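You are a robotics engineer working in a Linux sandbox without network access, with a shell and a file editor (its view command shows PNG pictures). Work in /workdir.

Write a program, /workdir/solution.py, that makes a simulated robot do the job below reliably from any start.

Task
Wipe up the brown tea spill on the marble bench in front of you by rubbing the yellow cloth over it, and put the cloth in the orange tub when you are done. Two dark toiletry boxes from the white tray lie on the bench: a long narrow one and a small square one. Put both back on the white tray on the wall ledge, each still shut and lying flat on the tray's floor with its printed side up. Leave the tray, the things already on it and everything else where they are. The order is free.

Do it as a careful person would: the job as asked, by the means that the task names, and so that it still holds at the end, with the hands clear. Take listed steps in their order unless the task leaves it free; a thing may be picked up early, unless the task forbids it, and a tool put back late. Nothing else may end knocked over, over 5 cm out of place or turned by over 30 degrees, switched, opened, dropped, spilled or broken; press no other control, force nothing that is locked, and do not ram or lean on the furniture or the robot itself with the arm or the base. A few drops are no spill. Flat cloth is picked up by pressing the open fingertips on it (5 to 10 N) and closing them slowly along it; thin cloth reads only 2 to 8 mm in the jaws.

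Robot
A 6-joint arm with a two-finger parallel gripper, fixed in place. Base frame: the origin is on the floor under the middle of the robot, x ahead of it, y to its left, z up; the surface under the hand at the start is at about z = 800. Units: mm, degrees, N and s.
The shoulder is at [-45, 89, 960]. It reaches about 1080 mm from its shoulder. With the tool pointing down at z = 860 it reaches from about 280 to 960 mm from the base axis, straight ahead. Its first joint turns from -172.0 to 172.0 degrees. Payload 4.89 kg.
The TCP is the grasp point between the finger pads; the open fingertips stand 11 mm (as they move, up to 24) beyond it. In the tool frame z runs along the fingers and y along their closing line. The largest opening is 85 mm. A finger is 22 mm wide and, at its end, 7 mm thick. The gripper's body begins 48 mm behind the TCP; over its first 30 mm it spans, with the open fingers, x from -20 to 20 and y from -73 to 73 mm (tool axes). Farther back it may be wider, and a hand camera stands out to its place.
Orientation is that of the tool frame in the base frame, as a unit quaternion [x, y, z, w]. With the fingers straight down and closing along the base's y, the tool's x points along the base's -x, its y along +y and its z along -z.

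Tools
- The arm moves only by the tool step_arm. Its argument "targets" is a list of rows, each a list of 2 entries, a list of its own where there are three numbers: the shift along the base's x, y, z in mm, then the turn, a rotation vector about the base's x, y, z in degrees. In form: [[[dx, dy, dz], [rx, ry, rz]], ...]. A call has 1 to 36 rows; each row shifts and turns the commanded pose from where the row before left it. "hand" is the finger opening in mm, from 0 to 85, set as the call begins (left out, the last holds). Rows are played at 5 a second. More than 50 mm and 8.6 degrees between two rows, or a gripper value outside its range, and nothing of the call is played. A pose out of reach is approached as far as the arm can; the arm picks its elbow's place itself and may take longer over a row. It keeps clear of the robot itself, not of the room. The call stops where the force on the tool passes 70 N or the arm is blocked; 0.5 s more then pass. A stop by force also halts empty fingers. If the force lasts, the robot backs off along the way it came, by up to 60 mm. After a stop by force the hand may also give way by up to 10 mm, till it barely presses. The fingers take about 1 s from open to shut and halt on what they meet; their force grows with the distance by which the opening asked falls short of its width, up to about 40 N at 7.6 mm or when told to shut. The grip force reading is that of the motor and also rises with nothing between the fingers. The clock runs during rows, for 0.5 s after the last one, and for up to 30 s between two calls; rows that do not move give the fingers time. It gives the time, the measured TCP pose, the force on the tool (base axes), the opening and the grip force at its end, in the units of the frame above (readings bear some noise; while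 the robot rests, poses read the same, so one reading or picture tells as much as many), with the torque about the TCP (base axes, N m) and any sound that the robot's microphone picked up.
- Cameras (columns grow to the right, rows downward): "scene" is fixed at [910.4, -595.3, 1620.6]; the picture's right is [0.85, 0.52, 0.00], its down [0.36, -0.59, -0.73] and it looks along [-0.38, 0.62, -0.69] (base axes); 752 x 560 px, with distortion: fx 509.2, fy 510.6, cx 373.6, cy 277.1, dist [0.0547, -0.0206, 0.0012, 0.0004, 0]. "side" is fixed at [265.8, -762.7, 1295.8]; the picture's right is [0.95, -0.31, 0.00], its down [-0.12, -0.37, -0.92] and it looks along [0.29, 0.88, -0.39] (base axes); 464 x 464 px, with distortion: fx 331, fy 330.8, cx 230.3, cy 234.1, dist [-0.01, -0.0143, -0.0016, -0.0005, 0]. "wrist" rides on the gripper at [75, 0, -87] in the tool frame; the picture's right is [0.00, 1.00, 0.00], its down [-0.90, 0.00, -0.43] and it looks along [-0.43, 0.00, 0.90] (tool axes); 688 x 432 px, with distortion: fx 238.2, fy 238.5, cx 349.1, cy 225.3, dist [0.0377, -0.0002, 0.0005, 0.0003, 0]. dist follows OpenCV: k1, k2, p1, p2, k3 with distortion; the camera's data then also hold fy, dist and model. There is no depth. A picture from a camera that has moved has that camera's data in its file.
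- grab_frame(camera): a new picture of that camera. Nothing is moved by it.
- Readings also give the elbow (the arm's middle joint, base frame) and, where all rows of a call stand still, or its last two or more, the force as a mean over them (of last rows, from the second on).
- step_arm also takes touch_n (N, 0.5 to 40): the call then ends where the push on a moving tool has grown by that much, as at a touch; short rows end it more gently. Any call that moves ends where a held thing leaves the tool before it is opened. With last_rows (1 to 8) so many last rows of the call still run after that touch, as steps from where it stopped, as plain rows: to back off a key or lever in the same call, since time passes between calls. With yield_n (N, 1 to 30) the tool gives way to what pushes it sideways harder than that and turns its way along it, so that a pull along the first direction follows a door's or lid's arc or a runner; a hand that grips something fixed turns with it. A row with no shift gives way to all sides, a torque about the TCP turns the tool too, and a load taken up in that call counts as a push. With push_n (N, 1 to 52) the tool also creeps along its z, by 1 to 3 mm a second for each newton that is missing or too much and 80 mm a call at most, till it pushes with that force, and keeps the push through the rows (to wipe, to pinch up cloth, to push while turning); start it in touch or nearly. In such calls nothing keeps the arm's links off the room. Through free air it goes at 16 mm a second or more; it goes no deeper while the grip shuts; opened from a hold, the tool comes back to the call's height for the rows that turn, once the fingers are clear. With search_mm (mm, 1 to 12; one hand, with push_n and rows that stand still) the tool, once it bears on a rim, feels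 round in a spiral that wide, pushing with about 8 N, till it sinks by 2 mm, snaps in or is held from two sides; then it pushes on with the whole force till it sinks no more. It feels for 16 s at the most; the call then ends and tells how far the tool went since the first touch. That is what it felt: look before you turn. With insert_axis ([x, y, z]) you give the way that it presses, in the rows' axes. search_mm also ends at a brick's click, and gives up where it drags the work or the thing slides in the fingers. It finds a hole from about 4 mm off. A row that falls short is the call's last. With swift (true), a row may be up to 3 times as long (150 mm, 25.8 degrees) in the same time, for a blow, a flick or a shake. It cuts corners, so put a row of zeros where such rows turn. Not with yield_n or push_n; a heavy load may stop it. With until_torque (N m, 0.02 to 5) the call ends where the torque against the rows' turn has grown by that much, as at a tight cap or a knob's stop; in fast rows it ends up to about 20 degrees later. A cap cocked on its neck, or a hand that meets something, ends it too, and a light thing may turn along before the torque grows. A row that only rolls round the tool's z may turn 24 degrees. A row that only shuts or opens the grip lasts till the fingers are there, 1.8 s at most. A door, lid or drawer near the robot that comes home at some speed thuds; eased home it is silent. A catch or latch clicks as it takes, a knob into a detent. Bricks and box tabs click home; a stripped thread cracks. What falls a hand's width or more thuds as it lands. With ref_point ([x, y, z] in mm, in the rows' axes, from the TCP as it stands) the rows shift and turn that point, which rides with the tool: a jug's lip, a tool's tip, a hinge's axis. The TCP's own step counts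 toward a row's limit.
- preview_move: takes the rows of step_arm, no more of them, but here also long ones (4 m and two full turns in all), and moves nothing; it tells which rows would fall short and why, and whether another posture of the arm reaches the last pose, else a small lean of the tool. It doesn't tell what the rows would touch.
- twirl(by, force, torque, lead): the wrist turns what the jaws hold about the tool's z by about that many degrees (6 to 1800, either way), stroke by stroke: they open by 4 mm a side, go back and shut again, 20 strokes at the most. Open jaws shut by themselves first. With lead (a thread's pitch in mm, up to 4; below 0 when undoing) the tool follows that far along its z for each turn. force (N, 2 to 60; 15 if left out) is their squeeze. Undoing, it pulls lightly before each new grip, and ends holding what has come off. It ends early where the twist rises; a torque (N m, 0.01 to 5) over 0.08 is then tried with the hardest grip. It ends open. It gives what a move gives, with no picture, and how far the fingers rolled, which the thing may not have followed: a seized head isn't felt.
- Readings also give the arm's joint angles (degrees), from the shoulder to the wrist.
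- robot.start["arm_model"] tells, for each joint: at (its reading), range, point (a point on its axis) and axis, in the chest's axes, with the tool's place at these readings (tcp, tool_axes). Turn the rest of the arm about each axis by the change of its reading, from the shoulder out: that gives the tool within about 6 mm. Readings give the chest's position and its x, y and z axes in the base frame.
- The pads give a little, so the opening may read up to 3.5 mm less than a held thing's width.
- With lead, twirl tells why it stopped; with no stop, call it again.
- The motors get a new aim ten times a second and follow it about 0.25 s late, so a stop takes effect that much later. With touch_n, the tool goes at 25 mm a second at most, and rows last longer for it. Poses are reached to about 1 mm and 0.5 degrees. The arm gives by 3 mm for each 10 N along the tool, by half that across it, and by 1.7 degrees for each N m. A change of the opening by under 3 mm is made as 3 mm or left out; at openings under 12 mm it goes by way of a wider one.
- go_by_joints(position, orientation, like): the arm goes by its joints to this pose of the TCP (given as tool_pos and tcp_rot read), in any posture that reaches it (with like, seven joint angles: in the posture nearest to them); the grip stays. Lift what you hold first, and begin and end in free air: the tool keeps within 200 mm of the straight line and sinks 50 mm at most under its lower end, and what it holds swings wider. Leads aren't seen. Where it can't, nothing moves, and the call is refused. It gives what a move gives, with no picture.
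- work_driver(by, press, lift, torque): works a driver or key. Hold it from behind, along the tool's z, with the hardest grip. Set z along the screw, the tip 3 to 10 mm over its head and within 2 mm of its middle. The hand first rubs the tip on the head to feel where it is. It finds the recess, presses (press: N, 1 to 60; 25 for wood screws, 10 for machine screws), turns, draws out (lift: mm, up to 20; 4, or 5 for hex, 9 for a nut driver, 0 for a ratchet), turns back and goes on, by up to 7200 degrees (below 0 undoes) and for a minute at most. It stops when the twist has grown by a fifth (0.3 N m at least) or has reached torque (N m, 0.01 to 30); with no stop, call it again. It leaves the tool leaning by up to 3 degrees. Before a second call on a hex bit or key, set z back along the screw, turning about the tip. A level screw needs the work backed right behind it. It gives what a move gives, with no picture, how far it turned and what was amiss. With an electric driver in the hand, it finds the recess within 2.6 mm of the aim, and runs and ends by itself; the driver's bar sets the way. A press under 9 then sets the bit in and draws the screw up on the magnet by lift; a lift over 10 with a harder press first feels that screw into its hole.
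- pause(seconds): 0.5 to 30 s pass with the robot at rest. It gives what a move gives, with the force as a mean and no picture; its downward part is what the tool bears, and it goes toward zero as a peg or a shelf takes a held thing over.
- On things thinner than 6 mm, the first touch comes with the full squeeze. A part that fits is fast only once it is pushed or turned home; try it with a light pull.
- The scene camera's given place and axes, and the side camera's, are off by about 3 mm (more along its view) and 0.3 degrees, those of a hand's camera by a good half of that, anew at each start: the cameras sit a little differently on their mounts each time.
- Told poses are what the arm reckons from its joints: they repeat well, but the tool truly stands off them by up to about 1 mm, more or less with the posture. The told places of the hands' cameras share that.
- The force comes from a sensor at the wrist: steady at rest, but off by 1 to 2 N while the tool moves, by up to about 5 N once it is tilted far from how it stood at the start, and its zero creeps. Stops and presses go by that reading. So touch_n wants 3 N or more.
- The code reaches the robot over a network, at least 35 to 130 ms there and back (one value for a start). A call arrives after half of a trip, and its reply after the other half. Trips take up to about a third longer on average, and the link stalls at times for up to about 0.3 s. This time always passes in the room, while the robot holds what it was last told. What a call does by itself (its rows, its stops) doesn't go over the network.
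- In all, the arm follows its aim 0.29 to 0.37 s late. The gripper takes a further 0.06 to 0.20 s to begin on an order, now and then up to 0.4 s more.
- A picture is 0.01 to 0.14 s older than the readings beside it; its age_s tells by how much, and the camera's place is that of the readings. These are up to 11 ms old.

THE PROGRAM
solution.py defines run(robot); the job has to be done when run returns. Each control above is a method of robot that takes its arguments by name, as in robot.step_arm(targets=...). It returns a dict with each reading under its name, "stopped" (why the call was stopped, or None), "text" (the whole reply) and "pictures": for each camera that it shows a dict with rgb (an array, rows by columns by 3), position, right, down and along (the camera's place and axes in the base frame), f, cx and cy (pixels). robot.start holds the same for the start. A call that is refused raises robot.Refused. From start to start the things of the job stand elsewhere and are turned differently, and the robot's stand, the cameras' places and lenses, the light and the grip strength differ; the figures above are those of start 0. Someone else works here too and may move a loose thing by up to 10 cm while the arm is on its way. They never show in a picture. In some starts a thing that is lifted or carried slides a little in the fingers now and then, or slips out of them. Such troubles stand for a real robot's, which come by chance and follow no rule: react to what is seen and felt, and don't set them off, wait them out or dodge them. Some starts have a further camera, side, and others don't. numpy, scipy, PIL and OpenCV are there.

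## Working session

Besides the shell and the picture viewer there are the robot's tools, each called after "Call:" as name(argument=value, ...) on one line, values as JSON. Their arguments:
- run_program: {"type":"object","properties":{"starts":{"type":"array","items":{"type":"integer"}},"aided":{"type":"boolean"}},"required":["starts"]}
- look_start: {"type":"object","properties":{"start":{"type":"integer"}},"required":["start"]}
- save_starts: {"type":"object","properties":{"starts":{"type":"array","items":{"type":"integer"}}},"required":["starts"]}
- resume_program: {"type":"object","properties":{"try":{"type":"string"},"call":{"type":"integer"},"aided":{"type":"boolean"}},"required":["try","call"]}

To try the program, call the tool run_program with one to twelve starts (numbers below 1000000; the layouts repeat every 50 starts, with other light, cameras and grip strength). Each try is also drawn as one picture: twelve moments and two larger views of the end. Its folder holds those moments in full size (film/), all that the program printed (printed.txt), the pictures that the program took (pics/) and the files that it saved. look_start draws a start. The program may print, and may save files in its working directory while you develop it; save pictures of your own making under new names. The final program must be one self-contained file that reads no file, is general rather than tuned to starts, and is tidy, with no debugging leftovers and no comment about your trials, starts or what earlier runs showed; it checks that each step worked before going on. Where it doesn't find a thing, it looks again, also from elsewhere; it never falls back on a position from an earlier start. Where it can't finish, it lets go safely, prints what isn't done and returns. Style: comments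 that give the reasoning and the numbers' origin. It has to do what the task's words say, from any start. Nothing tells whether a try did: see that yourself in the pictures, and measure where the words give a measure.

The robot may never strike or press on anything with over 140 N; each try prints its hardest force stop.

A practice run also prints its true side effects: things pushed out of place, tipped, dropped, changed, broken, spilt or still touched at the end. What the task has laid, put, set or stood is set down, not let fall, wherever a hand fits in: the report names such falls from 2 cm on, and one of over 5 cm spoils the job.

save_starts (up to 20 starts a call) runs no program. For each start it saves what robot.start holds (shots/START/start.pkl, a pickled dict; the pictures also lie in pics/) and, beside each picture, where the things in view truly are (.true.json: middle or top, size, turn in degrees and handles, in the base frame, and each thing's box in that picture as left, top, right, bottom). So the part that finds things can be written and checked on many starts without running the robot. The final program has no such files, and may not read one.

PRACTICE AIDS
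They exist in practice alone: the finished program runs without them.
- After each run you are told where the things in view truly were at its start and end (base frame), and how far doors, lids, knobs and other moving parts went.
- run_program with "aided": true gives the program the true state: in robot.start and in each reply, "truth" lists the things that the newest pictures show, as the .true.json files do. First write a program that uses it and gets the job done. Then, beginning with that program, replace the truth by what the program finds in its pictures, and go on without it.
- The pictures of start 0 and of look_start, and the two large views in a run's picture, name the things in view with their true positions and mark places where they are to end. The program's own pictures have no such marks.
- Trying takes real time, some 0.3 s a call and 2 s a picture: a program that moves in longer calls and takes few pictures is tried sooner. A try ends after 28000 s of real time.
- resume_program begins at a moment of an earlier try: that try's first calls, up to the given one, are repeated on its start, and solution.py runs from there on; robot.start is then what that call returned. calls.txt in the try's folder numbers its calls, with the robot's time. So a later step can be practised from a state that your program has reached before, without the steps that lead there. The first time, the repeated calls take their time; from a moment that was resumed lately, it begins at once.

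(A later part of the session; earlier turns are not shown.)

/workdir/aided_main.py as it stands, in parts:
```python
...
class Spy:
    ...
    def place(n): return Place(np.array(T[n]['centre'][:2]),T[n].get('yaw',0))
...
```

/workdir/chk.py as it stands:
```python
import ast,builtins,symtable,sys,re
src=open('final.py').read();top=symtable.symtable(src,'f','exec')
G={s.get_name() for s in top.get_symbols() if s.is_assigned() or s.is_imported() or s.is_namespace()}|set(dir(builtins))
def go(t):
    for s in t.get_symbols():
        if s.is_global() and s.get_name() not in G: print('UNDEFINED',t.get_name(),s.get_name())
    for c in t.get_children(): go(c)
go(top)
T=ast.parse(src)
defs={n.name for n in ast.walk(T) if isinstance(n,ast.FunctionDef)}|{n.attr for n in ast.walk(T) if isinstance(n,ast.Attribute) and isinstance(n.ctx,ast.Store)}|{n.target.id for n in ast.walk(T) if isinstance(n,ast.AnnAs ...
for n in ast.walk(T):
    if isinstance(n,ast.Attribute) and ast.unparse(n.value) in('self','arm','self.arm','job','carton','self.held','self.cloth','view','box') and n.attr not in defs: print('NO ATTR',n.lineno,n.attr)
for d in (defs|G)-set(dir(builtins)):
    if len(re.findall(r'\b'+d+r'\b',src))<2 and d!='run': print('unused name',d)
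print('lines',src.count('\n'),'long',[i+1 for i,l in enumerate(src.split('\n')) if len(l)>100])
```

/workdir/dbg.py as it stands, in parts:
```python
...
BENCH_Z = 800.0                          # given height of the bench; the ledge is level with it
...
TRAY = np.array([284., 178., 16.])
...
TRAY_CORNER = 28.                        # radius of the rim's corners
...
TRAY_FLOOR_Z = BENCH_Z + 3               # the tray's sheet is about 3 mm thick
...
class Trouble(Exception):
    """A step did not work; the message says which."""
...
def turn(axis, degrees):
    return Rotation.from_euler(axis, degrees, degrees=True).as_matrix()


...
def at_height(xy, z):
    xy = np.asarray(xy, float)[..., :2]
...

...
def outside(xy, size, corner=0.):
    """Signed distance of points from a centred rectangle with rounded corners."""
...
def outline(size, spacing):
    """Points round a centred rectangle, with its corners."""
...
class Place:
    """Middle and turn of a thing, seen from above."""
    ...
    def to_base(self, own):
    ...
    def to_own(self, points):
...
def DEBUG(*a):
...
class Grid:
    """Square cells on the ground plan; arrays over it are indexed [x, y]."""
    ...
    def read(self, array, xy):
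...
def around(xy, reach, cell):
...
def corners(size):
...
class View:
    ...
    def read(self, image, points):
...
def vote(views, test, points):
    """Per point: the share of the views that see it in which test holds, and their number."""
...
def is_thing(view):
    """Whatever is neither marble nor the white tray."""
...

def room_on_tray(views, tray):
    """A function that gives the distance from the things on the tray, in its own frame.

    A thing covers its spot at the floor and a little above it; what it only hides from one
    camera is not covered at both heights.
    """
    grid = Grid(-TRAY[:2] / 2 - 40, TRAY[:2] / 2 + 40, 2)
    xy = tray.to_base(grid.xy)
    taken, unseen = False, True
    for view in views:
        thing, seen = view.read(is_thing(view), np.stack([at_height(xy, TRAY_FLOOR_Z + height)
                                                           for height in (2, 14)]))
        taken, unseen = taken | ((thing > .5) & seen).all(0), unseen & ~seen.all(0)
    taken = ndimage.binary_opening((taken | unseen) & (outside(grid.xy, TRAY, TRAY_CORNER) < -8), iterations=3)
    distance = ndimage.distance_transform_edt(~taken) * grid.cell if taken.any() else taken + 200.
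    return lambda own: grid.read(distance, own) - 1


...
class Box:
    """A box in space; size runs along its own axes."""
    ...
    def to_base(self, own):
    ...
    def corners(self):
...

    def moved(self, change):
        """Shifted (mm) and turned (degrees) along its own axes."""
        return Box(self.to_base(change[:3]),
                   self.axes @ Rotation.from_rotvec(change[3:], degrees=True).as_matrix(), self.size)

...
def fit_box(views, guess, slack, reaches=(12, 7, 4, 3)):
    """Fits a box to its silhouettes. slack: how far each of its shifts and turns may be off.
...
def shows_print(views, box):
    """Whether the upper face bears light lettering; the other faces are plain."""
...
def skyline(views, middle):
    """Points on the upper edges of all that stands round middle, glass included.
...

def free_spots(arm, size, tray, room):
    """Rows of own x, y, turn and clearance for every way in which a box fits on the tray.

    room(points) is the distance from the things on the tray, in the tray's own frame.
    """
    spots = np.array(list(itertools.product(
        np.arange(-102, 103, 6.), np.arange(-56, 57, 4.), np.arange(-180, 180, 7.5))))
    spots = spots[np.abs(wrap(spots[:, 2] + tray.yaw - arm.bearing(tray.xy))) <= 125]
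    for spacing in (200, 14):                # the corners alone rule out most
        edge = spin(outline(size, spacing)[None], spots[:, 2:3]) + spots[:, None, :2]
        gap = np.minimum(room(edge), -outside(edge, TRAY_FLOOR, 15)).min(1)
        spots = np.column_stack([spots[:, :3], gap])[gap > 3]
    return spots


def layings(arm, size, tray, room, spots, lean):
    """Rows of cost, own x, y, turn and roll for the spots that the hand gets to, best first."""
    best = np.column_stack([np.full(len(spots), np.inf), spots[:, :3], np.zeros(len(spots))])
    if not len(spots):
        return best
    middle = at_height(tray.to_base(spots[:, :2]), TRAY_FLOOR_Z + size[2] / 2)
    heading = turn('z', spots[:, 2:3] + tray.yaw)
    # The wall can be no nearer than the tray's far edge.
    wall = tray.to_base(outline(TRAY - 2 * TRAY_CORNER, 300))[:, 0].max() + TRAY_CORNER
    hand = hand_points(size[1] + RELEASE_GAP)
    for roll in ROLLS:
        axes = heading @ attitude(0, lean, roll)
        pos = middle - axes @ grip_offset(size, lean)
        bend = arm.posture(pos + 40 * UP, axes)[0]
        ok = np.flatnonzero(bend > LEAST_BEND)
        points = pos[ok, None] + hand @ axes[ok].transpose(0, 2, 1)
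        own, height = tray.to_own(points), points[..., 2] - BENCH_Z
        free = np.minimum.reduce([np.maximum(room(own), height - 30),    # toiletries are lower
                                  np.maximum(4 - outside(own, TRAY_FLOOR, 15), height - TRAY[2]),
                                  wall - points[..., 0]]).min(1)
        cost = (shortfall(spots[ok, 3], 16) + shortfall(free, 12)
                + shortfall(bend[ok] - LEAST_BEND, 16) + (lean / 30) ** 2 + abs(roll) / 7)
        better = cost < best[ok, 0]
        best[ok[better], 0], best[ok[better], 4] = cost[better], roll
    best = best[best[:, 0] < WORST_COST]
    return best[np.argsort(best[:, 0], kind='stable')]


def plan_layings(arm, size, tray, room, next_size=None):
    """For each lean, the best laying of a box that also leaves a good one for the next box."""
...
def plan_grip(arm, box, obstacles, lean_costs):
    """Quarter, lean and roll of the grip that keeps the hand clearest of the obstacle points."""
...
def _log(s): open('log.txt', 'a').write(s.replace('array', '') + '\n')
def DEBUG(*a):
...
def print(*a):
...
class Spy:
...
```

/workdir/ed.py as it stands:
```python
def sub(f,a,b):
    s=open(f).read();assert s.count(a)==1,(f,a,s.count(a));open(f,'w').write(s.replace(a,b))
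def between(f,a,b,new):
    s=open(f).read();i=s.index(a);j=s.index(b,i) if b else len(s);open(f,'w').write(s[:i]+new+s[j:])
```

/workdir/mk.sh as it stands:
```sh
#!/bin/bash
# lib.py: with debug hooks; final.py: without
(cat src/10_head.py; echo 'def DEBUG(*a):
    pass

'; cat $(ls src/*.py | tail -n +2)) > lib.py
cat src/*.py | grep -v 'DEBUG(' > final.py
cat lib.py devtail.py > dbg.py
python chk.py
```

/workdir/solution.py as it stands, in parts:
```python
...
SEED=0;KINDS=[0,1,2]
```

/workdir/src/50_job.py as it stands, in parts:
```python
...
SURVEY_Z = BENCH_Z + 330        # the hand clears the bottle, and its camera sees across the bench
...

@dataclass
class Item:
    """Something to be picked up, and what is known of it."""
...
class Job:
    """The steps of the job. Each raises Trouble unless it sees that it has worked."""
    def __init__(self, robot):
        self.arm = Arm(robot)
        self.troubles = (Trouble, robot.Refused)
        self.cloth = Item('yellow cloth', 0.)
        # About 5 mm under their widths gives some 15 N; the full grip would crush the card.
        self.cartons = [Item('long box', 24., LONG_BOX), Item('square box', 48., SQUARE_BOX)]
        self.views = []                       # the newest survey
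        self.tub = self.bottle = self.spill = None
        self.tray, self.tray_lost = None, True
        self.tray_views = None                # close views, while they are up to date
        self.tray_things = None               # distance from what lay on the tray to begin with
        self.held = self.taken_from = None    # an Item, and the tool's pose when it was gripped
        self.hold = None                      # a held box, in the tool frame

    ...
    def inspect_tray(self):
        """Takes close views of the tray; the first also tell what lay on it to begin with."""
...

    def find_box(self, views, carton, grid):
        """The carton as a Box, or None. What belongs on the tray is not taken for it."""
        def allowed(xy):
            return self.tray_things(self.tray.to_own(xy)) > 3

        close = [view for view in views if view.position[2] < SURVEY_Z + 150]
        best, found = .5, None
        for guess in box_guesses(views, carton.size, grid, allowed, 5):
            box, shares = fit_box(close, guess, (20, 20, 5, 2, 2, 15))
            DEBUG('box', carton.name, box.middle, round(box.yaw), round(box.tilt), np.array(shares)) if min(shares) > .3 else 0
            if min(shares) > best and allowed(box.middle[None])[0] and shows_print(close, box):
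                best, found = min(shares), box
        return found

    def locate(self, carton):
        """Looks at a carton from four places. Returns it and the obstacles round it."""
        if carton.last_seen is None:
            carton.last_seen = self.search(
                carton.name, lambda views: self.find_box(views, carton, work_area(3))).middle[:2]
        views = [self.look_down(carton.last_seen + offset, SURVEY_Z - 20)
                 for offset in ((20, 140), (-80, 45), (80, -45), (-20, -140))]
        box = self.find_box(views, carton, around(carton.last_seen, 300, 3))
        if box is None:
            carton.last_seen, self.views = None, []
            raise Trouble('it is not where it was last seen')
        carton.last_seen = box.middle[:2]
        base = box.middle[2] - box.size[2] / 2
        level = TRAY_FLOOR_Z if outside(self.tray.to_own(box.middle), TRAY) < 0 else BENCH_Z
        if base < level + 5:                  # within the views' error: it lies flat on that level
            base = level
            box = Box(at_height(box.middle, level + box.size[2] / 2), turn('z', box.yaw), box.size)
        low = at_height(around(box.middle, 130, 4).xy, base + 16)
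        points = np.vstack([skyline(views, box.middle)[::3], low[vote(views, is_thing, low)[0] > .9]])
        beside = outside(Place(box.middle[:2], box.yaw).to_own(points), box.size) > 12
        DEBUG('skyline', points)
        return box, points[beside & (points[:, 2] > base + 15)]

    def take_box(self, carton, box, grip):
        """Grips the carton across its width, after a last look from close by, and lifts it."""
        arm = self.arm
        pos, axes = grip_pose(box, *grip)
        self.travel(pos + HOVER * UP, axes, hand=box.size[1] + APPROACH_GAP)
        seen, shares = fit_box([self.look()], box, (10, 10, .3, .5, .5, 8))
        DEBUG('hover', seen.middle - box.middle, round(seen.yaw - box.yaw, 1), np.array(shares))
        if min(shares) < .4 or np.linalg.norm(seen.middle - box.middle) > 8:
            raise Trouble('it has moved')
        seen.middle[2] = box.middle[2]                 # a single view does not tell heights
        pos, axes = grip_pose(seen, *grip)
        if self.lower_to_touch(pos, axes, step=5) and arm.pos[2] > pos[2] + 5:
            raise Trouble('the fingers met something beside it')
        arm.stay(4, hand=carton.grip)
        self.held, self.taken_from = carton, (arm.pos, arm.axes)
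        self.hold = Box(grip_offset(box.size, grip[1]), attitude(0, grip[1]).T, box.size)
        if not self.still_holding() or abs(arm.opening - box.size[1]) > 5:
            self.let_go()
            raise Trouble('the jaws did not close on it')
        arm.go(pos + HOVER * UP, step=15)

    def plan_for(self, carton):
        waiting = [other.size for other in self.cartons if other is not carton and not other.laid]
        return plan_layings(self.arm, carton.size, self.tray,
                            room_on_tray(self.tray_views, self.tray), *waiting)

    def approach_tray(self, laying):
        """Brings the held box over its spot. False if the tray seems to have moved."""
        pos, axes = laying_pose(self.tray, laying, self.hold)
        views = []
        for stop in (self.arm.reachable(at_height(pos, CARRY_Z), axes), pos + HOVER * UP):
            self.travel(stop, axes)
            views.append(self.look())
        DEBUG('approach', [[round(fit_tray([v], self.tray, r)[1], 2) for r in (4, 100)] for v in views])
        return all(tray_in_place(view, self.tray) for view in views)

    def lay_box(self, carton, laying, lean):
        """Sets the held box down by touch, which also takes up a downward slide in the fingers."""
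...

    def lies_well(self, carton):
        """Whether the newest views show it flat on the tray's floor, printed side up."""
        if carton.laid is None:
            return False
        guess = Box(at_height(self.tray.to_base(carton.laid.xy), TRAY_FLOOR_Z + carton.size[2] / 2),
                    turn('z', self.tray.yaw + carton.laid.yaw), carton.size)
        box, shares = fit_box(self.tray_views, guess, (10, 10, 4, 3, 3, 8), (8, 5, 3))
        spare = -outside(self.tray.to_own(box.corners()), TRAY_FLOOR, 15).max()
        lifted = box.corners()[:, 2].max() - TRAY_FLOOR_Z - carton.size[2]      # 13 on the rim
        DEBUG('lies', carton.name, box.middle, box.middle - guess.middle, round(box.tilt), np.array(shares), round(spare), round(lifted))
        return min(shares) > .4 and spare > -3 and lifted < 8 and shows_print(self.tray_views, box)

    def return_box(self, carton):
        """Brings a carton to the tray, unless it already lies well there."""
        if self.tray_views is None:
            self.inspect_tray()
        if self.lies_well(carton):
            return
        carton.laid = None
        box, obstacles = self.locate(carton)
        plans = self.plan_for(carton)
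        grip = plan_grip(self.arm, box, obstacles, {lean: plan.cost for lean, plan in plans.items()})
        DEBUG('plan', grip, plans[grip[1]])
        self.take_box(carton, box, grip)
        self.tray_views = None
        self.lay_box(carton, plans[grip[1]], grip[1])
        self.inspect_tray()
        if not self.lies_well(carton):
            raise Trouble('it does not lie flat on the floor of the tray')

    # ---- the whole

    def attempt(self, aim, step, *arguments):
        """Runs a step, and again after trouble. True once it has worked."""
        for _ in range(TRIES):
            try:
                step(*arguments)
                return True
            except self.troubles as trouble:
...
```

View /workdir/runs/011_start59/film.png

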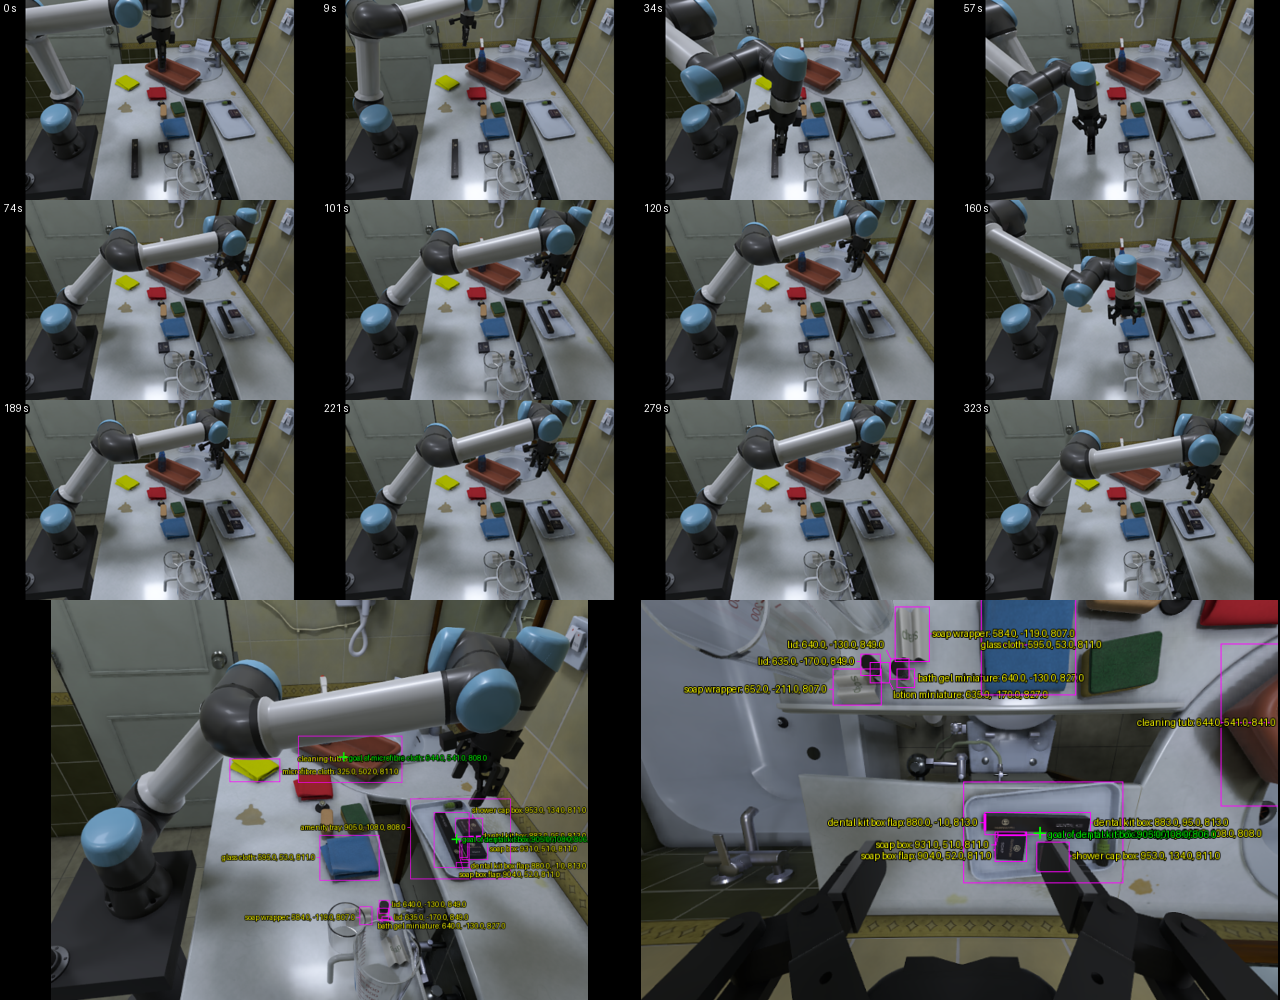

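```bash
cd /workdir && python - <<'EOF'
from ed import *
f='src/25_find.py'
between(f,'def room_on_tray','@dataclass\nclass Box','''def room_on_tray(views, tray, lifted=None):
    """A function that gives the distance from the things on the tray, in its own frame.

    A thing covers its spot at the floor and a little above it; what it only hides from one
    camera is not covered at both heights. A Box that is about to be lifted frees its spot.
    """
    grid = Grid(-TRAY[:2] / 2 - 40, TRAY[:2] / 2 + 40, 2)
    xy = tray.to_base(grid.xy)
    points = np.stack([at_height(xy, TRAY_FLOOR_Z + height) for height in (2, 14)])
    taken, unseen = False, True
    for view in views:
        thing, seen = view.read(is_thing(view), points)
        taken, unseen = taken | ((thing > .5) & seen).all(0), unseen & ~seen.all(0)
    taken = (taken | unseen) & (outside(grid.xy, TRAY, TRAY_CORNER) < -8)
    if lifted is not None:
        taken &= lifted.distance(xy) > 2
    taken = ndimage.binary_opening(taken, iterations=3)     # slivers under 14 mm are shadows
    distance = ndimage.distance_transform_edt(~taken) * grid.cell if taken.any() else taken + 200.
    return lambda own: grid.read(distance, own) - 1


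''')
sub(f,'''    def moved(self, change):''','''    def distance(self, points):
        """How far points lie outside of it, seen from above."""
        return outside(Place(self.middle[:2], self.yaw).to_own(points), self.size)

    def moved(self, change):''')
f='src/40_plan.py'
sub(f,'''    # The wall can be no nearer than the tray's far edge.
    wall = tray.to_base(outline(TRAY - 2 * TRAY_CORNER, 300))[:, 0].max() + TRAY_CORNER
''','')
sub(f,'wall - points[..., 0]','wall_x(tray) - points[..., 0]')
sub(f,'def free_spots(','''def wall_x(tray):
    """The wall can be no nearer than the tray's far edge."""
    return tray.to_base(outline(TRAY - 2 * TRAY_CORNER, 300))[:, 0].max() + TRAY_CORNER


def free_spots(''')
f='src/50_job.py'
between(f,'        low = at_height(around(box.middle, 130, 4)','    def take_box','''        low = at_height(around(box.middle, 130, 4).xy, base + 16)
        points = np.vstack([skyline(views, box.middle)[::3], low[vote(views, is_thing, low)[0] > .9],
                            at_height(low[low[..., 0] > wall_x(self.tray)], SURVEY_Z)])
        DEBUG('skyline', points)
        return box, points[(box.distance(points) > 12) & (points[:, 2] > base + 15)]

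''')
between(f,'    def plan_for','    def approach_tray','''    def plan_for(self, carton, box=None):
        """Layings for a carton, by lean; box is where it lies, if it is not yet in the hand."""
        waiting = [other.size for other in self.cartons if other is not carton and not other.laid]
        return plan_layings(self.arm, carton.size, self.tray,
                            room_on_tray(self.tray_views, self.tray, box), *waiting)

''')
sub(f,'''        plans = self.plan_for(carton)
        grip =''','''        if self.on_tray(box):       # it fell there: should the grip fail, it may still lie well
            carton.laid = Place(self.tray.to_own(box.middle), box.yaw - self.tray.yaw)
        plans = self.plan_for(carton, box)
        grip =''')
sub(f,'''        self.take_box(carton, box, grip)
        self.tray_views = None
''','''        self.tray_views = None
        self.take_box(carton, box, grip)
        carton.laid = None
''')
sub(f,"level = TRAY_FLOOR_Z if outside(self.tray.to_own(box.middle), TRAY) < 0 else BENCH_Z","level = TRAY_FLOOR_Z if self.on_tray(box) else BENCH_Z")
sub(f,'''    def find_box(self, views''','''    def on_tray(self, box):
        return outside(self.tray.to_own(box.middle), TRAY) < 0

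    def find_box(self, views''')
sub(f,"self.troubles = (Trouble, robot.Refused)","self.troubles = (Trouble, robot.Refused, ValueError)     # the last: a fit with no points")
EOF
cat > stress.py <<'EOF'


# ---- practice harness: lets go of the load once on the way
class Dropper(Spy):
    job = None; when = {}
    def step_arm(s, **k):
        j = s.job; test = s.when.get(j.held.name) if j and j.held else None
        if test and set(k) <= {'targets', 'push_n'}:
            P = j.arm.pos + np.cumsum([t[0] for t in k['targets']], 0)
            hit = [i for i, p in enumerate(P) if test[0](p, j)]
            if hit:
                test.pop(0); i = hit[0]; o = {a: b for a, b in k.items() if a != 'targets'}
                if i: Spy.step_arm(s, targets=k['targets'][:i], **o)
                if o:
                    Spy.step_arm(s, targets=[[[0, 0, 0], [0, 0, 0]]] * 3, hand=40.)
                    Spy.step_arm(s, targets=[[[0, 0, 20], [0, 0, 0]]] * 3)
                else:
                    Spy.step_arm(s, targets=k['targets'][i:i + 3], hand=85. if j.held is j.cloth else j.arm.opening + 6)
                r = dict(Spy.step_arm(s, targets=[[[0, 0, 0], [0, 0, 0]]] * 6, hand=j.held.grip))
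                _log(f'! DROP {j.held.name} {P[i].round()}'); r['stopped'] = 'left the tool'
                return r
        return Spy.step_arm(s, **k)
def run(robot):
    rng = np.random.default_rng(int(abs(sum(robot.start['tool_pos'])) * 10) + SEED)
    d = Dropper(robot); d.job = job = Job(d)
    def pick():
        kind = rng.choice(KINDS)
        if kind == 0: z = rng.uniform(860, 990); return lambda p, j: p[2] > z
        if kind == 1: x = rng.uniform(430, 560); return lambda p, j: p[0] > x and p[2] > 990
        if kind == 3: x = rng.uniform(560, 620); return lambda p, j: p[0] > x and p[2] > 990
        z = rng.uniform(890, 990); return lambda p, j: p[0] > 860 and p[2] < z
    if KINDS == 'cloth':
        near = lambda p, j: np.linalg.norm(p[:2] - j.spill.mean(0)) < 30 and p[2] < 850
        x = rng.uniform(420, 560)
        d.when = {job.cloth.name: [lambda p, j: p[2] > 960, near, lambda p, j: p[0] > x and p[2] > 1000]}
        print([job.attempt('wipe', job.wipe), job.attempt('stow', job.stow_cloth)])
        return
    d.when = {c.name: [pick()] for c in job.cartons}
    print([job.attempt(c.name, job.return_box, c) for c in job.cartons + job.cartons[:1]])
EOF
./mk.sh; (cat dbg.py stress.py; echo 'SEED=0;KINDS=[2]') > solution.py
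```

```text
lines 1265 long [324, 428, 439, 683, 698, 911, 915, 1032, 1063, 1094, 1149, 1228]
```

Call:
run_program(starts=[59,53,66])

```text
start 59: the program ran to its end; ended at 247 s after 139 calls; force stops 0; side effects: dental box was dropped, not set down; soap box was dropped, not set down; soap box was let fall 7 cm into its place; dental kit box was let fall 13 cm into its place; picture: runs/012_start59/film.png
truly, at the start (base frame, mm): microfibre cloth middle [325.0, 502.0, 811.0], its own corners [[240.0, 532.0, 803.0], [247.0, 514.0, 806.0], [234.0, 503.0, 804.0], [242.0, 528.0, 821.0]], 30% lying open; cleaning tub middle [644.0, 541.0, 841.0], turned -47.0 degrees; soap box middle [520.0, -60.0, 808.0], turned -90.0 degrees; amenity tray middle [905.0, 108.0, 808.0], turned -84.0 degrees; dental kit box middle [380.0, -100.0, 810.0], turned -90.0 degrees; nail brush middle [545.0, 180.0, 817.0], turned -96.0 degrees; glass cloth middle [595.0, 53.0, 811.0], its own corners [[534.0, 114.0, 803.0], [530.0, 103.0, 808.0], [516.0, 94.0, 811.0], [537.0, 115.0, 818.0]], 28% lying open; sponge middle [630.0, 195.0, 816.0]; soap box flap middle [520.0, -33.0, 808.0], turned to 0.0 degrees (shut 0.0, open 88.0); basin plug middle [540.0, 265.0, 813.0], turned -90.0 degrees; dental kit box flap middle [380.0, -4.0, 810.0], turned to 0.0 degrees (shut 0.0, open 88.0); lid middle [640.0, -130.0, 849.0], turned -90.0 degrees; toilet cloth middle [523.0, 359.0, 812.0], its own corners [[476.0, 416.0, 803.0], [471.0, 407.0, 808.0], [455.0, 399.0, 810.0], [474.0, 416.0, 820.0]], 28% lying open
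truly, at the end (base frame, mm): microfibre cloth middle [325.0, 502.0, 811.0], its own corners [[240.0, 532.0, 803.0], [247.0, 514.0, 806.0], [234.0, 503.0, 804.0], [242.0, 528.0, 821.0]], 30% lying open; cleaning tub middle [644.0, 541.0, 841.0], turned -47.0 degrees; soap box middle [939.0, 40.0, 811.0], turned -1.0 degrees; amenity tray middle [905.0, 108.0, 808.0], turned -84.0 degrees; dental kit box middle [882.0, 95.0, 813.0], turned -91.0 degrees; dental kit box flap middle [883.0, 191.0, 813.0], turned to 0.0 degrees (shut 0.0, open 88.0); shower cap box middle [953.0, 134.0, 811.0], turned -89.0 degrees; soap box flap middle [912.0, 40.0, 811.0], turned to 0.0 degrees (shut 0.0, open 88.0); shower cap box flap middle [952.0, 161.0, 811.0], turned to 0.0 degrees (shut 0.0, open 88.0); shampoo miniature middle [937.0, 227.0, 814.0], turned -84.0 degrees; lid middle [959.0, 230.0, 813.0], turned -84.0 degrees; fan switch middle [1073.0, 175.0, 1313.0], turned to -9.0 degrees (shut -9.0, open 9.0); light switch middle [1073.0, 203.0, 1315.0], turned to 9.0 degrees (shut -9.0, open 9.0); sponge middle [630.0, 195.0, 816.0]; glass cloth middle [595.0, 53.0, 811.0], its own corners [[534.0, 114.0, 803.0], [530.0, 103.0, 808.0], [516.0, 94.0, 811.0], [537.0, 115.0, 818.0]], 28% lying open; lid middle [640.0, -130.0, 849.0], turned -90.0 degrees
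truly, parts that move: soap box flap turns from 0 (shut) to 88 (open) degrees: 0 at the start, 0 to 0 on the way, 0 at the end; dental kit box flap turns from 0 (shut) to 88 (open) degrees: 0 at the start, 0 to 0 on the way, 0 at the end; spray trigger turns from 0 (shut) to 20 (open) degrees: -0 at the start, -0 to -0 on the way, -0 at the end; shower cap box flap turns from 0 (shut) to 88 (open) degrees: 0 at the start, 0 to 0 on the way, 0 at the end; fan switch turns from -9 (shut) to 9 (open) degrees: -9 at the start, -9 to -9 on the way, -9 at the end; light switch turns from -9 (shut) to 9 (open) degrees: 9 at the start, 9 to 9 on the way, 9 at the end; hose stop cock turns from 0 (shut) to 90 (open) degrees: 0 at the start, 0 to 0 on the way, 0 at the end
long box: a move did not arrive (left the tool)
square box: a move did not arrive (left the tool)
[True, True, True]

start 53: the program ran to its end; ended at 560 s after 353 calls; force stops 0; side effects: soap box was dropped, not set down; dental box was dropped, not set down; soap box was let fall 14 cm into its place; dental kit box was let fall 15 cm into its place; picture: runs/012_start53/film.png
truly, at the start (base frame, mm): microfibre cloth middle [325.0, 502.0, 811.0], its own corners [[240.0, 532.0, 803.0], [247.0, 515.0, 806.0], [234.0, 503.0, 804.0], [242.0, 528.0, 821.0]], 30% lying open; cleaning tub middle [643.0, 541.0, 841.0], turned -47.0 degrees; soap box middle [520.0, -60.0, 808.0], turned -90.0 degrees; amenity tray middle [973.0, 135.0, 808.0], turned -93.0 degrees; dental kit box middle [380.0, -100.0, 810.0], turned -90.0 degrees; lid middle [640.0, -130.0, 849.0], turned -90.0 degrees; lid middle [635.0, -170.0, 849.0], turned -90.0 degrees; soap box flap middle [520.0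, -33.0, 808.0], turned to 0.0 degrees (shut 0.0, open 88.0); bath gel miniature middle [640.0, -130.0, 827.0], turned -90.0 degrees; glass cloth middle [595.0, 53.0, 811.0], its own corners [[534.0, 114.0, 803.0], [530.0, 104.0, 808.0], [516.0, 95.0, 811.0], [537.0, 115.0, 818.0]], 28% lying open; tumbler middle [545.0, -180.0, 846.0], turned -90.0 degrees; soap wrapper middle [584.0, -119.0, 807.0], its own corners [[555.0, -94.0, 800.0], [554.0, -143.0, 800.0], [614.0, -144.0, 800.0], [615.0, -95.0, 800.0]], 70% lying open; lotion miniature middle [635.0, -170.0, 827.0], turned -90.0 degrees; measuring jug middle [576.0, -280.0, 873.0], turned 180.0 degrees; soap wrapper middle [652.0, -211.0, 807.0], its own corners [[630.0, -243.0, 800.0], [679.0, -239.0, 800.0], [673.0, -179.0, 800.0], [625.0, -183.0, 800.0]], 69% lying open; dental kit box flap middle [380.0, -4.0, 810.0], turned to 0.0 degrees (shut 0.0, open 88.0)
truly, at the end (base frame, mm): microfibre cloth middle [325.0, 502.0, 811.0], its own corners [[240.0, 532.0, 803.0], [247.0, 515.0, 806.0], [234.0, 503.0, 804.0], [242.0, 528.0, 821.0]], 30% lying open; cleaning tub middle [643.0, 541.0, 841.0], turned -47.0 degrees; soap box middle [955.0, 49.0, 811.0], turned -8.0 degrees; amenity tray middle [985.0, 131.0, 808.0], turned -96.0 degrees; dental kit box middle [918.0, 119.0, 813.0], turned 84.0 degrees; soap box flap middle [928.0, 53.0, 811.0], turned to 0.0 degrees (shut 0.0, open 88.0); fan switch middle [1073.0, 175.0, 1313.0], turned to -9.0 degrees (shut -9.0, open 9.0); shower cap box middle [1037.0, 147.0, 811.0], turned -101.0 degrees; shower cap box flap middle [1042.0, 173.0, 811.0], turned to 0.0 degrees (shut 0.0, open 88.0); light switch middle [1073.0, 203.0, 1315.0], turned to 9.0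 degrees (shut -9.0, open 9.0); shampoo miniature middle [1041.0, 243.0, 814.0], turned -96.0 degrees; sponge middle [630.0, 195.0, 816.0]; lid middle [1063.0, 241.0, 813.0], turned -96.0 degrees; glass cloth middle [595.0, 53.0, 811.0], its own corners [[534.0, 114.0, 803.0], [530.0, 104.0, 808.0], [516.0, 95.0, 811.0], [537.0, 115.0, 818.0]], 28% lying open; lid middle [640.0, -130.0, 849.0], turned -90.0 degrees; bath gel miniature middle [640.0, -130.0, 827.0], turned -90.0 degrees
truly, parts that move: soap box flap turns from 0 (shut) to 88 (open) degrees: 0 at the start, 0 to 0 on the way, 0 at the end; dental kit box flap turns from 0 (shut) to 88 (open) degrees: 0 at the start, 0 to 0.4 on the way, 0 at the end; spray trigger turns from 0 (shut) to 20 (open) degrees: -0 at the start, -0 to -0 on the way, -0 at the end; fan switch turns from -9 (shut) to 9 (open) degrees: -9 at the start, -9 to -9 on the way, -9 at the end; light switch turns from -9 (shut) to 9 (open) degrees: 9 at the start, 9 to 9 on the way, 9 at the end; shower cap box flap turns from 0 (shut) to 88 (open) degrees: 0 at the start, 0 to 0 on the way, 0 at the end; hose stop cock turns from 0 (shut) to 90 (open) degrees: 0 at the start, 0 to 0 on the way, 0 at the end
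long box: a move did not arrive (left the tool)
long box: it has moved
long box: it has moved
long box: it has moved
long box: it has moved
long box: it has moved
square box: a move did not arrive (left the tool)
square box: it is not where it was last seen
square box: the square box is nowhere to be seen
long box: the jaws did not close on it
long box: the jaws did not close on it
long box: the jaws did not close on it
long box: the jaws did not close on it
long box: the jaws did not close on it
long box: the tray does not show clearly
[False, False, False]

start 66: the program ran to its end; ended at 214 s after 140 calls; force stops 0; side effects: soap box was dropped, not set down; dental box was dropped, not set down; soap box was let fall 10 cm into its place; dental kit box was let fall 6 cm into its place; picture: runs/012_start66/film.png
truly, at the start (base frame, mm): microfibre cloth middle [325.0, 452.0, 811.0], its own corners [[240.0, 482.0, 803.0], [247.0, 464.0, 806.0], [234.0, 453.0, 804.0], [242.0, 478.0, 821.0]], 30% lying open; cleaning tub middle [644.0, 491.0, 841.0], turned -47.0 degrees; soap box middle [520.0, -110.0, 808.0], turned -90.0 degrees; amenity tray middle [964.0, -27.0, 808.0], turned -113.0 degrees; dental kit box middle [380.0, -150.0, 810.0], turned -90.0 degrees; toilet cloth middle [523.0, 309.0, 812.0], its own corners [[476.0, 366.0, 803.0], [471.0, 357.0, 808.0], [455.0, 349.0, 810.0], [474.0, 366.0, 820.0]], 28% lying open; spray cleaner middle [584.0, 605.0, 927.0], turned 90.0 degrees; basin plug middle [540.0, 215.0, 813.0], turned -90.0 degrees
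truly, at the end (base frame, mm): microfibre cloth middle [325.0, 452.0, 811.0], its own corners [[240.0, 482.0, 803.0], [247.0, 464.0, 806.0], [234.0, 453.0, 804.0], [242.0, 478.0, 821.0]], 30% lying open; cleaning tub middle [644.0, 491.0, 841.0], turned -47.0 degrees; soap box middle [959.0, -109.0, 811.0], turned -23.0 degrees; amenity tray middle [964.0, -27.0, 808.0], turned -113.0 degrees; dental kit box middle [937.0, -28.0, 813.0], turned -122.0 degrees; soap box flap middle [934.0, -98.0, 811.0], turned to 0.0 degrees (shut 0.0, open 88.0); shower cap box middle [1019.0, -28.0, 811.0], turned -118.0 degrees; shampoo miniature middle [1051.0, 61.0, 814.0], turned -114.0 degrees; fan switch middle [1073.0, 125.0, 1313.0], turned to -9.0 degrees (shut -9.0, open 9.0); lid middle [1071.0, 52.0, 813.0], turned -114.0 degrees; light switch middle [1073.0, 153.0, 1315.0], turned to 9.0 degrees (shut -9.0, open 9.0); lid middle [640.0, -180.0, 849.0], turned -90.0 degrees; bath gel miniature middle [640.0, -180.0, 827.0], turned -90.0 degrees; glass cloth middle [595.0, 3.0, 811.0], its own corners [[534.0, 64.0, 803.0], [530.0, 53.0, 808.0], [516.0, 44.0, 811.0], [537.0, 65.0, 818.0]], 28% lying open; lid middle [635.0, -220.0, 849.0], turned -90.0 degrees; sponge middle [630.0, 145.0, 816.0]
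truly, parts that move: spray trigger turns from 0 (shut) to 20 (open) degrees: -0 at the start, -0 to -0 on the way, -0 at the end; dental kit box flap turns from 0 (shut) to 88 (open) degrees: 0 at the start, 0 to 0 on the way, 0 at the end; soap box flap turns from 0 (shut) to 88 (open) degrees: 0 at the start, 0 to 0.1 on the way, 0 at the end; fan switch turns from -9 (shut) to 9 (open) degrees: -9 at the start, -9 to -9 on the way, -9 at the end; light switch turns from -9 (shut) to 9 (open) degrees: 9 at the start, 9 to 9 on the way, 9 at the end; shower cap box flap turns from 0 (shut) to 88 (open) degrees: 0 at the start, 0 to 0 on the way, 0 at the end; hose stop cock turns from 0 (shut) to 90 (open) degrees: 0 at the start, 0 to 0 on the way, 0 at the end
long box: a move did not arrive (left the tool)
square box: a move did not arrive (left the tool)
[True, True, True]
```

```bash
cd /workdir && for s in 59 66; do echo == $s; grep -E '^(!|# (plan|hover|lies|touch))' runs/012_start$s/log.txt | cut -c1-130; done; echo == 53;  grep -E '^(!|# (plan|hover|lies|touch|box))' runs/012_start53/log.txt | cut -c1-130 | awk 'NR<16 || (NR>38 && NR<75)'
```

```text
== 59
# plan (2, 0, 0) Laying(cost=0.1111111111111111, place=Place(xy=([-12.,  24.]), yaw=-7.5), roll=0.0)
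# hover [ 0.2  0.6 -1.7] -0.3 [1. 1.]
! DROP long box [881.  94. 946.]
! long box: a move did not arrive (left the tool)
# plan (2, 10, 0) Laying(cost=0.2222222222222222, place=Place(xy=([-12.,  24.]), yaw=-7.5), roll=0.0)
# hover [-0.4  1.1 -2.1] -0.1 [1. 1.]
# touch 0.3
# lies long box [881.3  95.5 811.8] [-0.   1.3 -1.2] 3 [0.8 0.8] 21 1
# plan (3, 0, 0) Laying(cost=0.11436973132705044, place=Place(xy=([-66., -28.]), yaw=-97.5), roll=0.0)
# hover [ 0.3 -0.6 -0.2] 0.4 [1. 1.]
! DROP square box [933.  45. 891.]
! square box: a move did not arrive (left the tool)
# plan (0, 0, 0) Laying(cost=0.34063944076561836, place=Place(xy=([-72., -28.]), yaw=-97.5), roll=0.0)
# hover [-0.8  1.6 -0.1] 1.1 [1. 1.]
# touch 0.7
# lies square box [938.8  39.3 809.5] [-1.1 -0.5 -1.5] 2 [0.9 1. ] 18 0
# lies long box [882.6  95.2 810.8] [ 0.7  1.2 -2.2] 11 [0.7 0.8] 21 2
! [True, True, True]
== 66
# plan (2, 0, 0) Laying(cost=0.1111111111111111, place=Place(xy=([-12.,  28.]), yaw=-180.0), roll=0.0)
# hover [-0.5 -0.3 -1.8] -0.2 [1. 1.]
! DROP long box [928. -27. 893.]
! long box: a move did not arrive (left the tool)
# plan (0, 0, 0) Laying(cost=0.1111111111111111, place=Place(xy=([-12.,  24.]), yaw=-7.5), roll=0.0)
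# hover [ 0.5 -0.1 -0. ] -0.0 [1.  0.7]
# touch -0.1
# lies long box [938.  -29.1 811.4] [ 0.8 -0.8 -1.6] 2 [0.9 0.9] 19 -1
# plan (3, 10, 0) Laying(cost=0.1111111111111111, place=Place(xy=([-78., -32.]), yaw=-90.0), roll=0.0)
# hover [-0.3 -1.4 -0.2] 0.2 [1. 1.]
! DROP square box [ 939. -107.  912.]
! square box: a move did not arrive (left the tool)
# plan (3, 10, 0) Laying(cost=0.1111111111111111, place=Place(xy=([-78., -32.]), yaw=-90.0), roll=0.0)
# hover [-0.5  0.9  0.6] 0.1 [1.  0.8]
# touch 8.9
# lies square box [ 958.  -110.4  810.4] [-3.9  1.9 -0.6] 3 [0.9 1. ] 20 2
# lies long box [938.1 -29.3 811.2] [ 0.9  0.1 -1.8] 2 [0.8 0.9] 20 0
! [True, True, True]
== 53
# box long box [ 375.7 -100.3  807.9] 90 1 [1.  0.9]
# box long box [ 375.1 -138.3  796.8] 90 1 [0.4 0.8]
# box long box [ 379.6 -100.1  810.4] 90 0 [1.  0.7]
# box long box [ 379.8 -143.5  810.5] 90 1 [0.3 0.5]
# plan (2, 0, 0) Laying(cost=0.18425953361931746, place=Place(xy=([-18.,  40.]), yaw=0.0), roll=0.0)
# hover [ 0.7  1.  -0.8] -0.3 [1. 1.]
! DROP long box [911. 116. 954.]
! long box: a move did not arrive (left the tool)
# box long box [905.4 115.8 814.1] 87 7 [0.9 1. ]
# box long box [900.1  87.  823.1] 87 12 [0.3 0.9]
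# box long box [903.3 159.4 824.2] 88 14 [0.3 0.8]
# box long box [796.7 195.6 771.2] 93 14 [0.4 0.6]
# plan (0, 0, 0) Laying(cost=0.1365288093136895, place=Place(xy=([-6., 40.]), yaw=-180.0), roll=0.0)
# hover [-1.2  2.   9.1] 0.6 [0.8 1. ]
! long box: it has moved
# lies long box [904.5 115.1 814.3] [-0.2 -0.7  1.3] 4 [0.7 0.9] -6 3
# box long box [905.1 115.9 814.6] 87 9 [0.9 1. ]
# box long box [901.7  87.1 819.2] 87 11 [0.3 0.9]
# box long box [794.7 195.5 775. ] 91 11 [0.4 0.6]
# box long box [786.6 -34.2 816.1] 91 9 [0.3 0.4]
# plan (0, 0, 0) Laying(cost=0.15932913060539342, place=Place(xy=([-6., 40.]), yaw=0.0), roll=0.0)
# hover [-1.   1.8  9.6] 0.5 [0.8 1. ]
! long box: it has moved
# box square box [515.7 -60.5 805.6] 1 2 [0.9 1. ]
# box square box [386.9 -29.7 802.7] 88 15 [0.4 0.5]
# box square box [519.2 -60.3 808.2] 0 3 [0.9 0.9]
# plan (3, 10, 0) Laying(cost=0.1111111111111111, place=Place(xy=([-78., -16.]), yaw=-97.5), roll=0.0)
# hover [0.7 0.3 0.1] 0.2 [1. 1.]
! DROP square box [925.  53. 954.]
! square box: a move did not arrive (left the tool)
# box square box [898.7 185.5 811.5] -1 3 [0.3 0.3]
# box square box [939.2  46.7 811.5] 2 11 [0.7 0.4]
# box square box [711.6 289.3 796.6] 93 33 [0.4 0.5]
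# box square box [911.7  28.4 814.6] 83 17 [0.3 0.5]
! square box: it is not where it was last seen
# box square box [585.5 651.6 809.4] 64 2 [0.4 0.5]
! square box: the square box is nowhere to be seen
# lies long box [904.3 115.9 814.5] [-1.1  0.2  1.5] 3 [0.6 0.7] -6 3
# box long box [905.3 115.9 814. ] 87 10 [0.9 0.9]
# box long box [900.   87.5 823. ] 88 14 [0.3 0.8]
# box long box [902.8 161.2 825.6] 87 14 [0.4 0.8]
# box long box [786.6 -34.  816.6] 91 9 [0.3 0.4]
# plan (0, 20, 0) Laying(cost=5.220374914728941, place=Place(xy=([-18.,   0.]), yaw=-150.0), roll=0.0)
# hover [-1.7  1.5  0.4] -0.8 [0.7 0.6]
! long box: the jaws did not close on it
# lies long box [905.8 115.8 813.2] [-0.8  0.5  0.2] 1 [0.6 0.8] -6 2
# box long box [906.3 116.  814. ] 85 11 [0.8 0.9]
# box long box [899.4  86.3 825.3] 86 16 [0.3 0.8]
# box long box [796.2 194.4 778. ] 90 10 [0.4 0.7]
# box long box [904.7 161.9 825.5] 86 16 [0.4 0.8]
# plan (0, 20, 0) Laying(cost=5.3986682675568, place=Place(xy=([-24.,   0.]), yaw=-142.5), roll=0.0)
```

View /workdir/runs/012_start53/film.png

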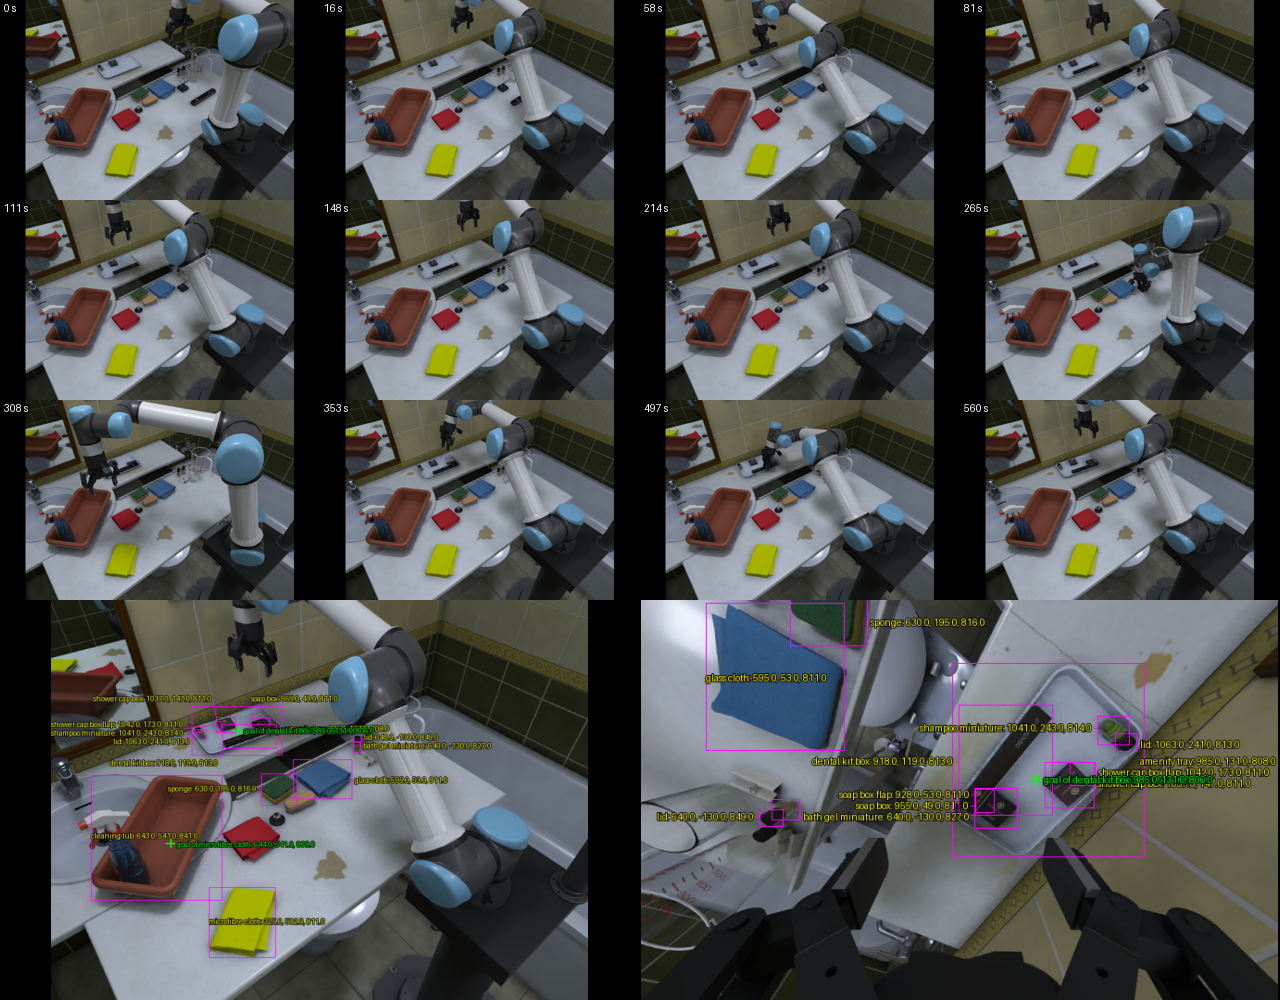

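```bash
cd /workdir && python - <<'EOF'
from ed import *
f='src/50_job.py'
between(f,'    def lies_well','    # ---- the whole','''    def lies_well(self, carton, place):
        """Whether the newest views show it there, flat on the tray's floor and printed side up."""
        guess = Box(at_height(self.tray.to_base(place.xy), TRAY_FLOOR_Z + carton.size[2] / 2),
                    turn('z', self.tray.yaw + place.yaw), carton.size)
        box, shares = fit_box(self.tray_views, guess, (10, 10, 4, 3, 3, 8), (8, 5, 3))
        inside = -outside(self.tray.to_own(box.corners()), TRAY, TRAY_CORNER).max()
        raised = box.corners()[:, 2].max() - TRAY_FLOOR_Z - carton.size[2]
        DEBUG('lies', carton.name, box.middle, box.middle - guess.middle, round(box.tilt), np.array(shares), round(inside), round(raised))
        # The rim is about 8 mm wide, and would raise a box by 13.
        well = (min(shares) > .4 and inside > 5 and raised < 8
                and shows_print(self.tray_views, box))
        carton.laid = place if well else None
        return well

    def return_box(self, carton):
        """Brings a carton to the tray, unless it already lies well there."""
        if self.tray_views is None:
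            self.inspect_tray()
        if carton.laid and self.lies_well(carton, carton.laid):
            return
        box, obstacles = self.locate(carton)
        if self.on_tray(box) and self.lies_well(
                carton, Place(self.tray.to_own(box.middle), box.yaw - self.tray.yaw)):
            return
        plans = self.plan_for(carton, box)
        grip = plan_grip(self.arm, box, obstacles, {lean: plan.cost for lean, plan in plans.items()})
        DEBUG('plan', grip, plans[grip[1]])
        self.take_box(carton, box, grip)
        self.tray_views = None
        self.lay_box(carton, plans[grip[1]], grip[1])
        self.inspect_tray()
        if not self.lies_well(carton, carton.laid):
            raise Trouble('it does not lie flat on the floor of the tray')

''')
sub(f,'np.linalg.norm(seen.middle - box.middle) > 8','np.linalg.norm((seen.middle - box.middle)[:2]) > 8')
EOF
./mk.sh; (cat dbg.py stress.py; echo 'SEED=0;KINDS="cloth"') > solution.py
```

```text
lines 1266 long [324, 428, 439, 683, 698, 911, 915, 1032, 1063, 1094, 1149, 1230]
```

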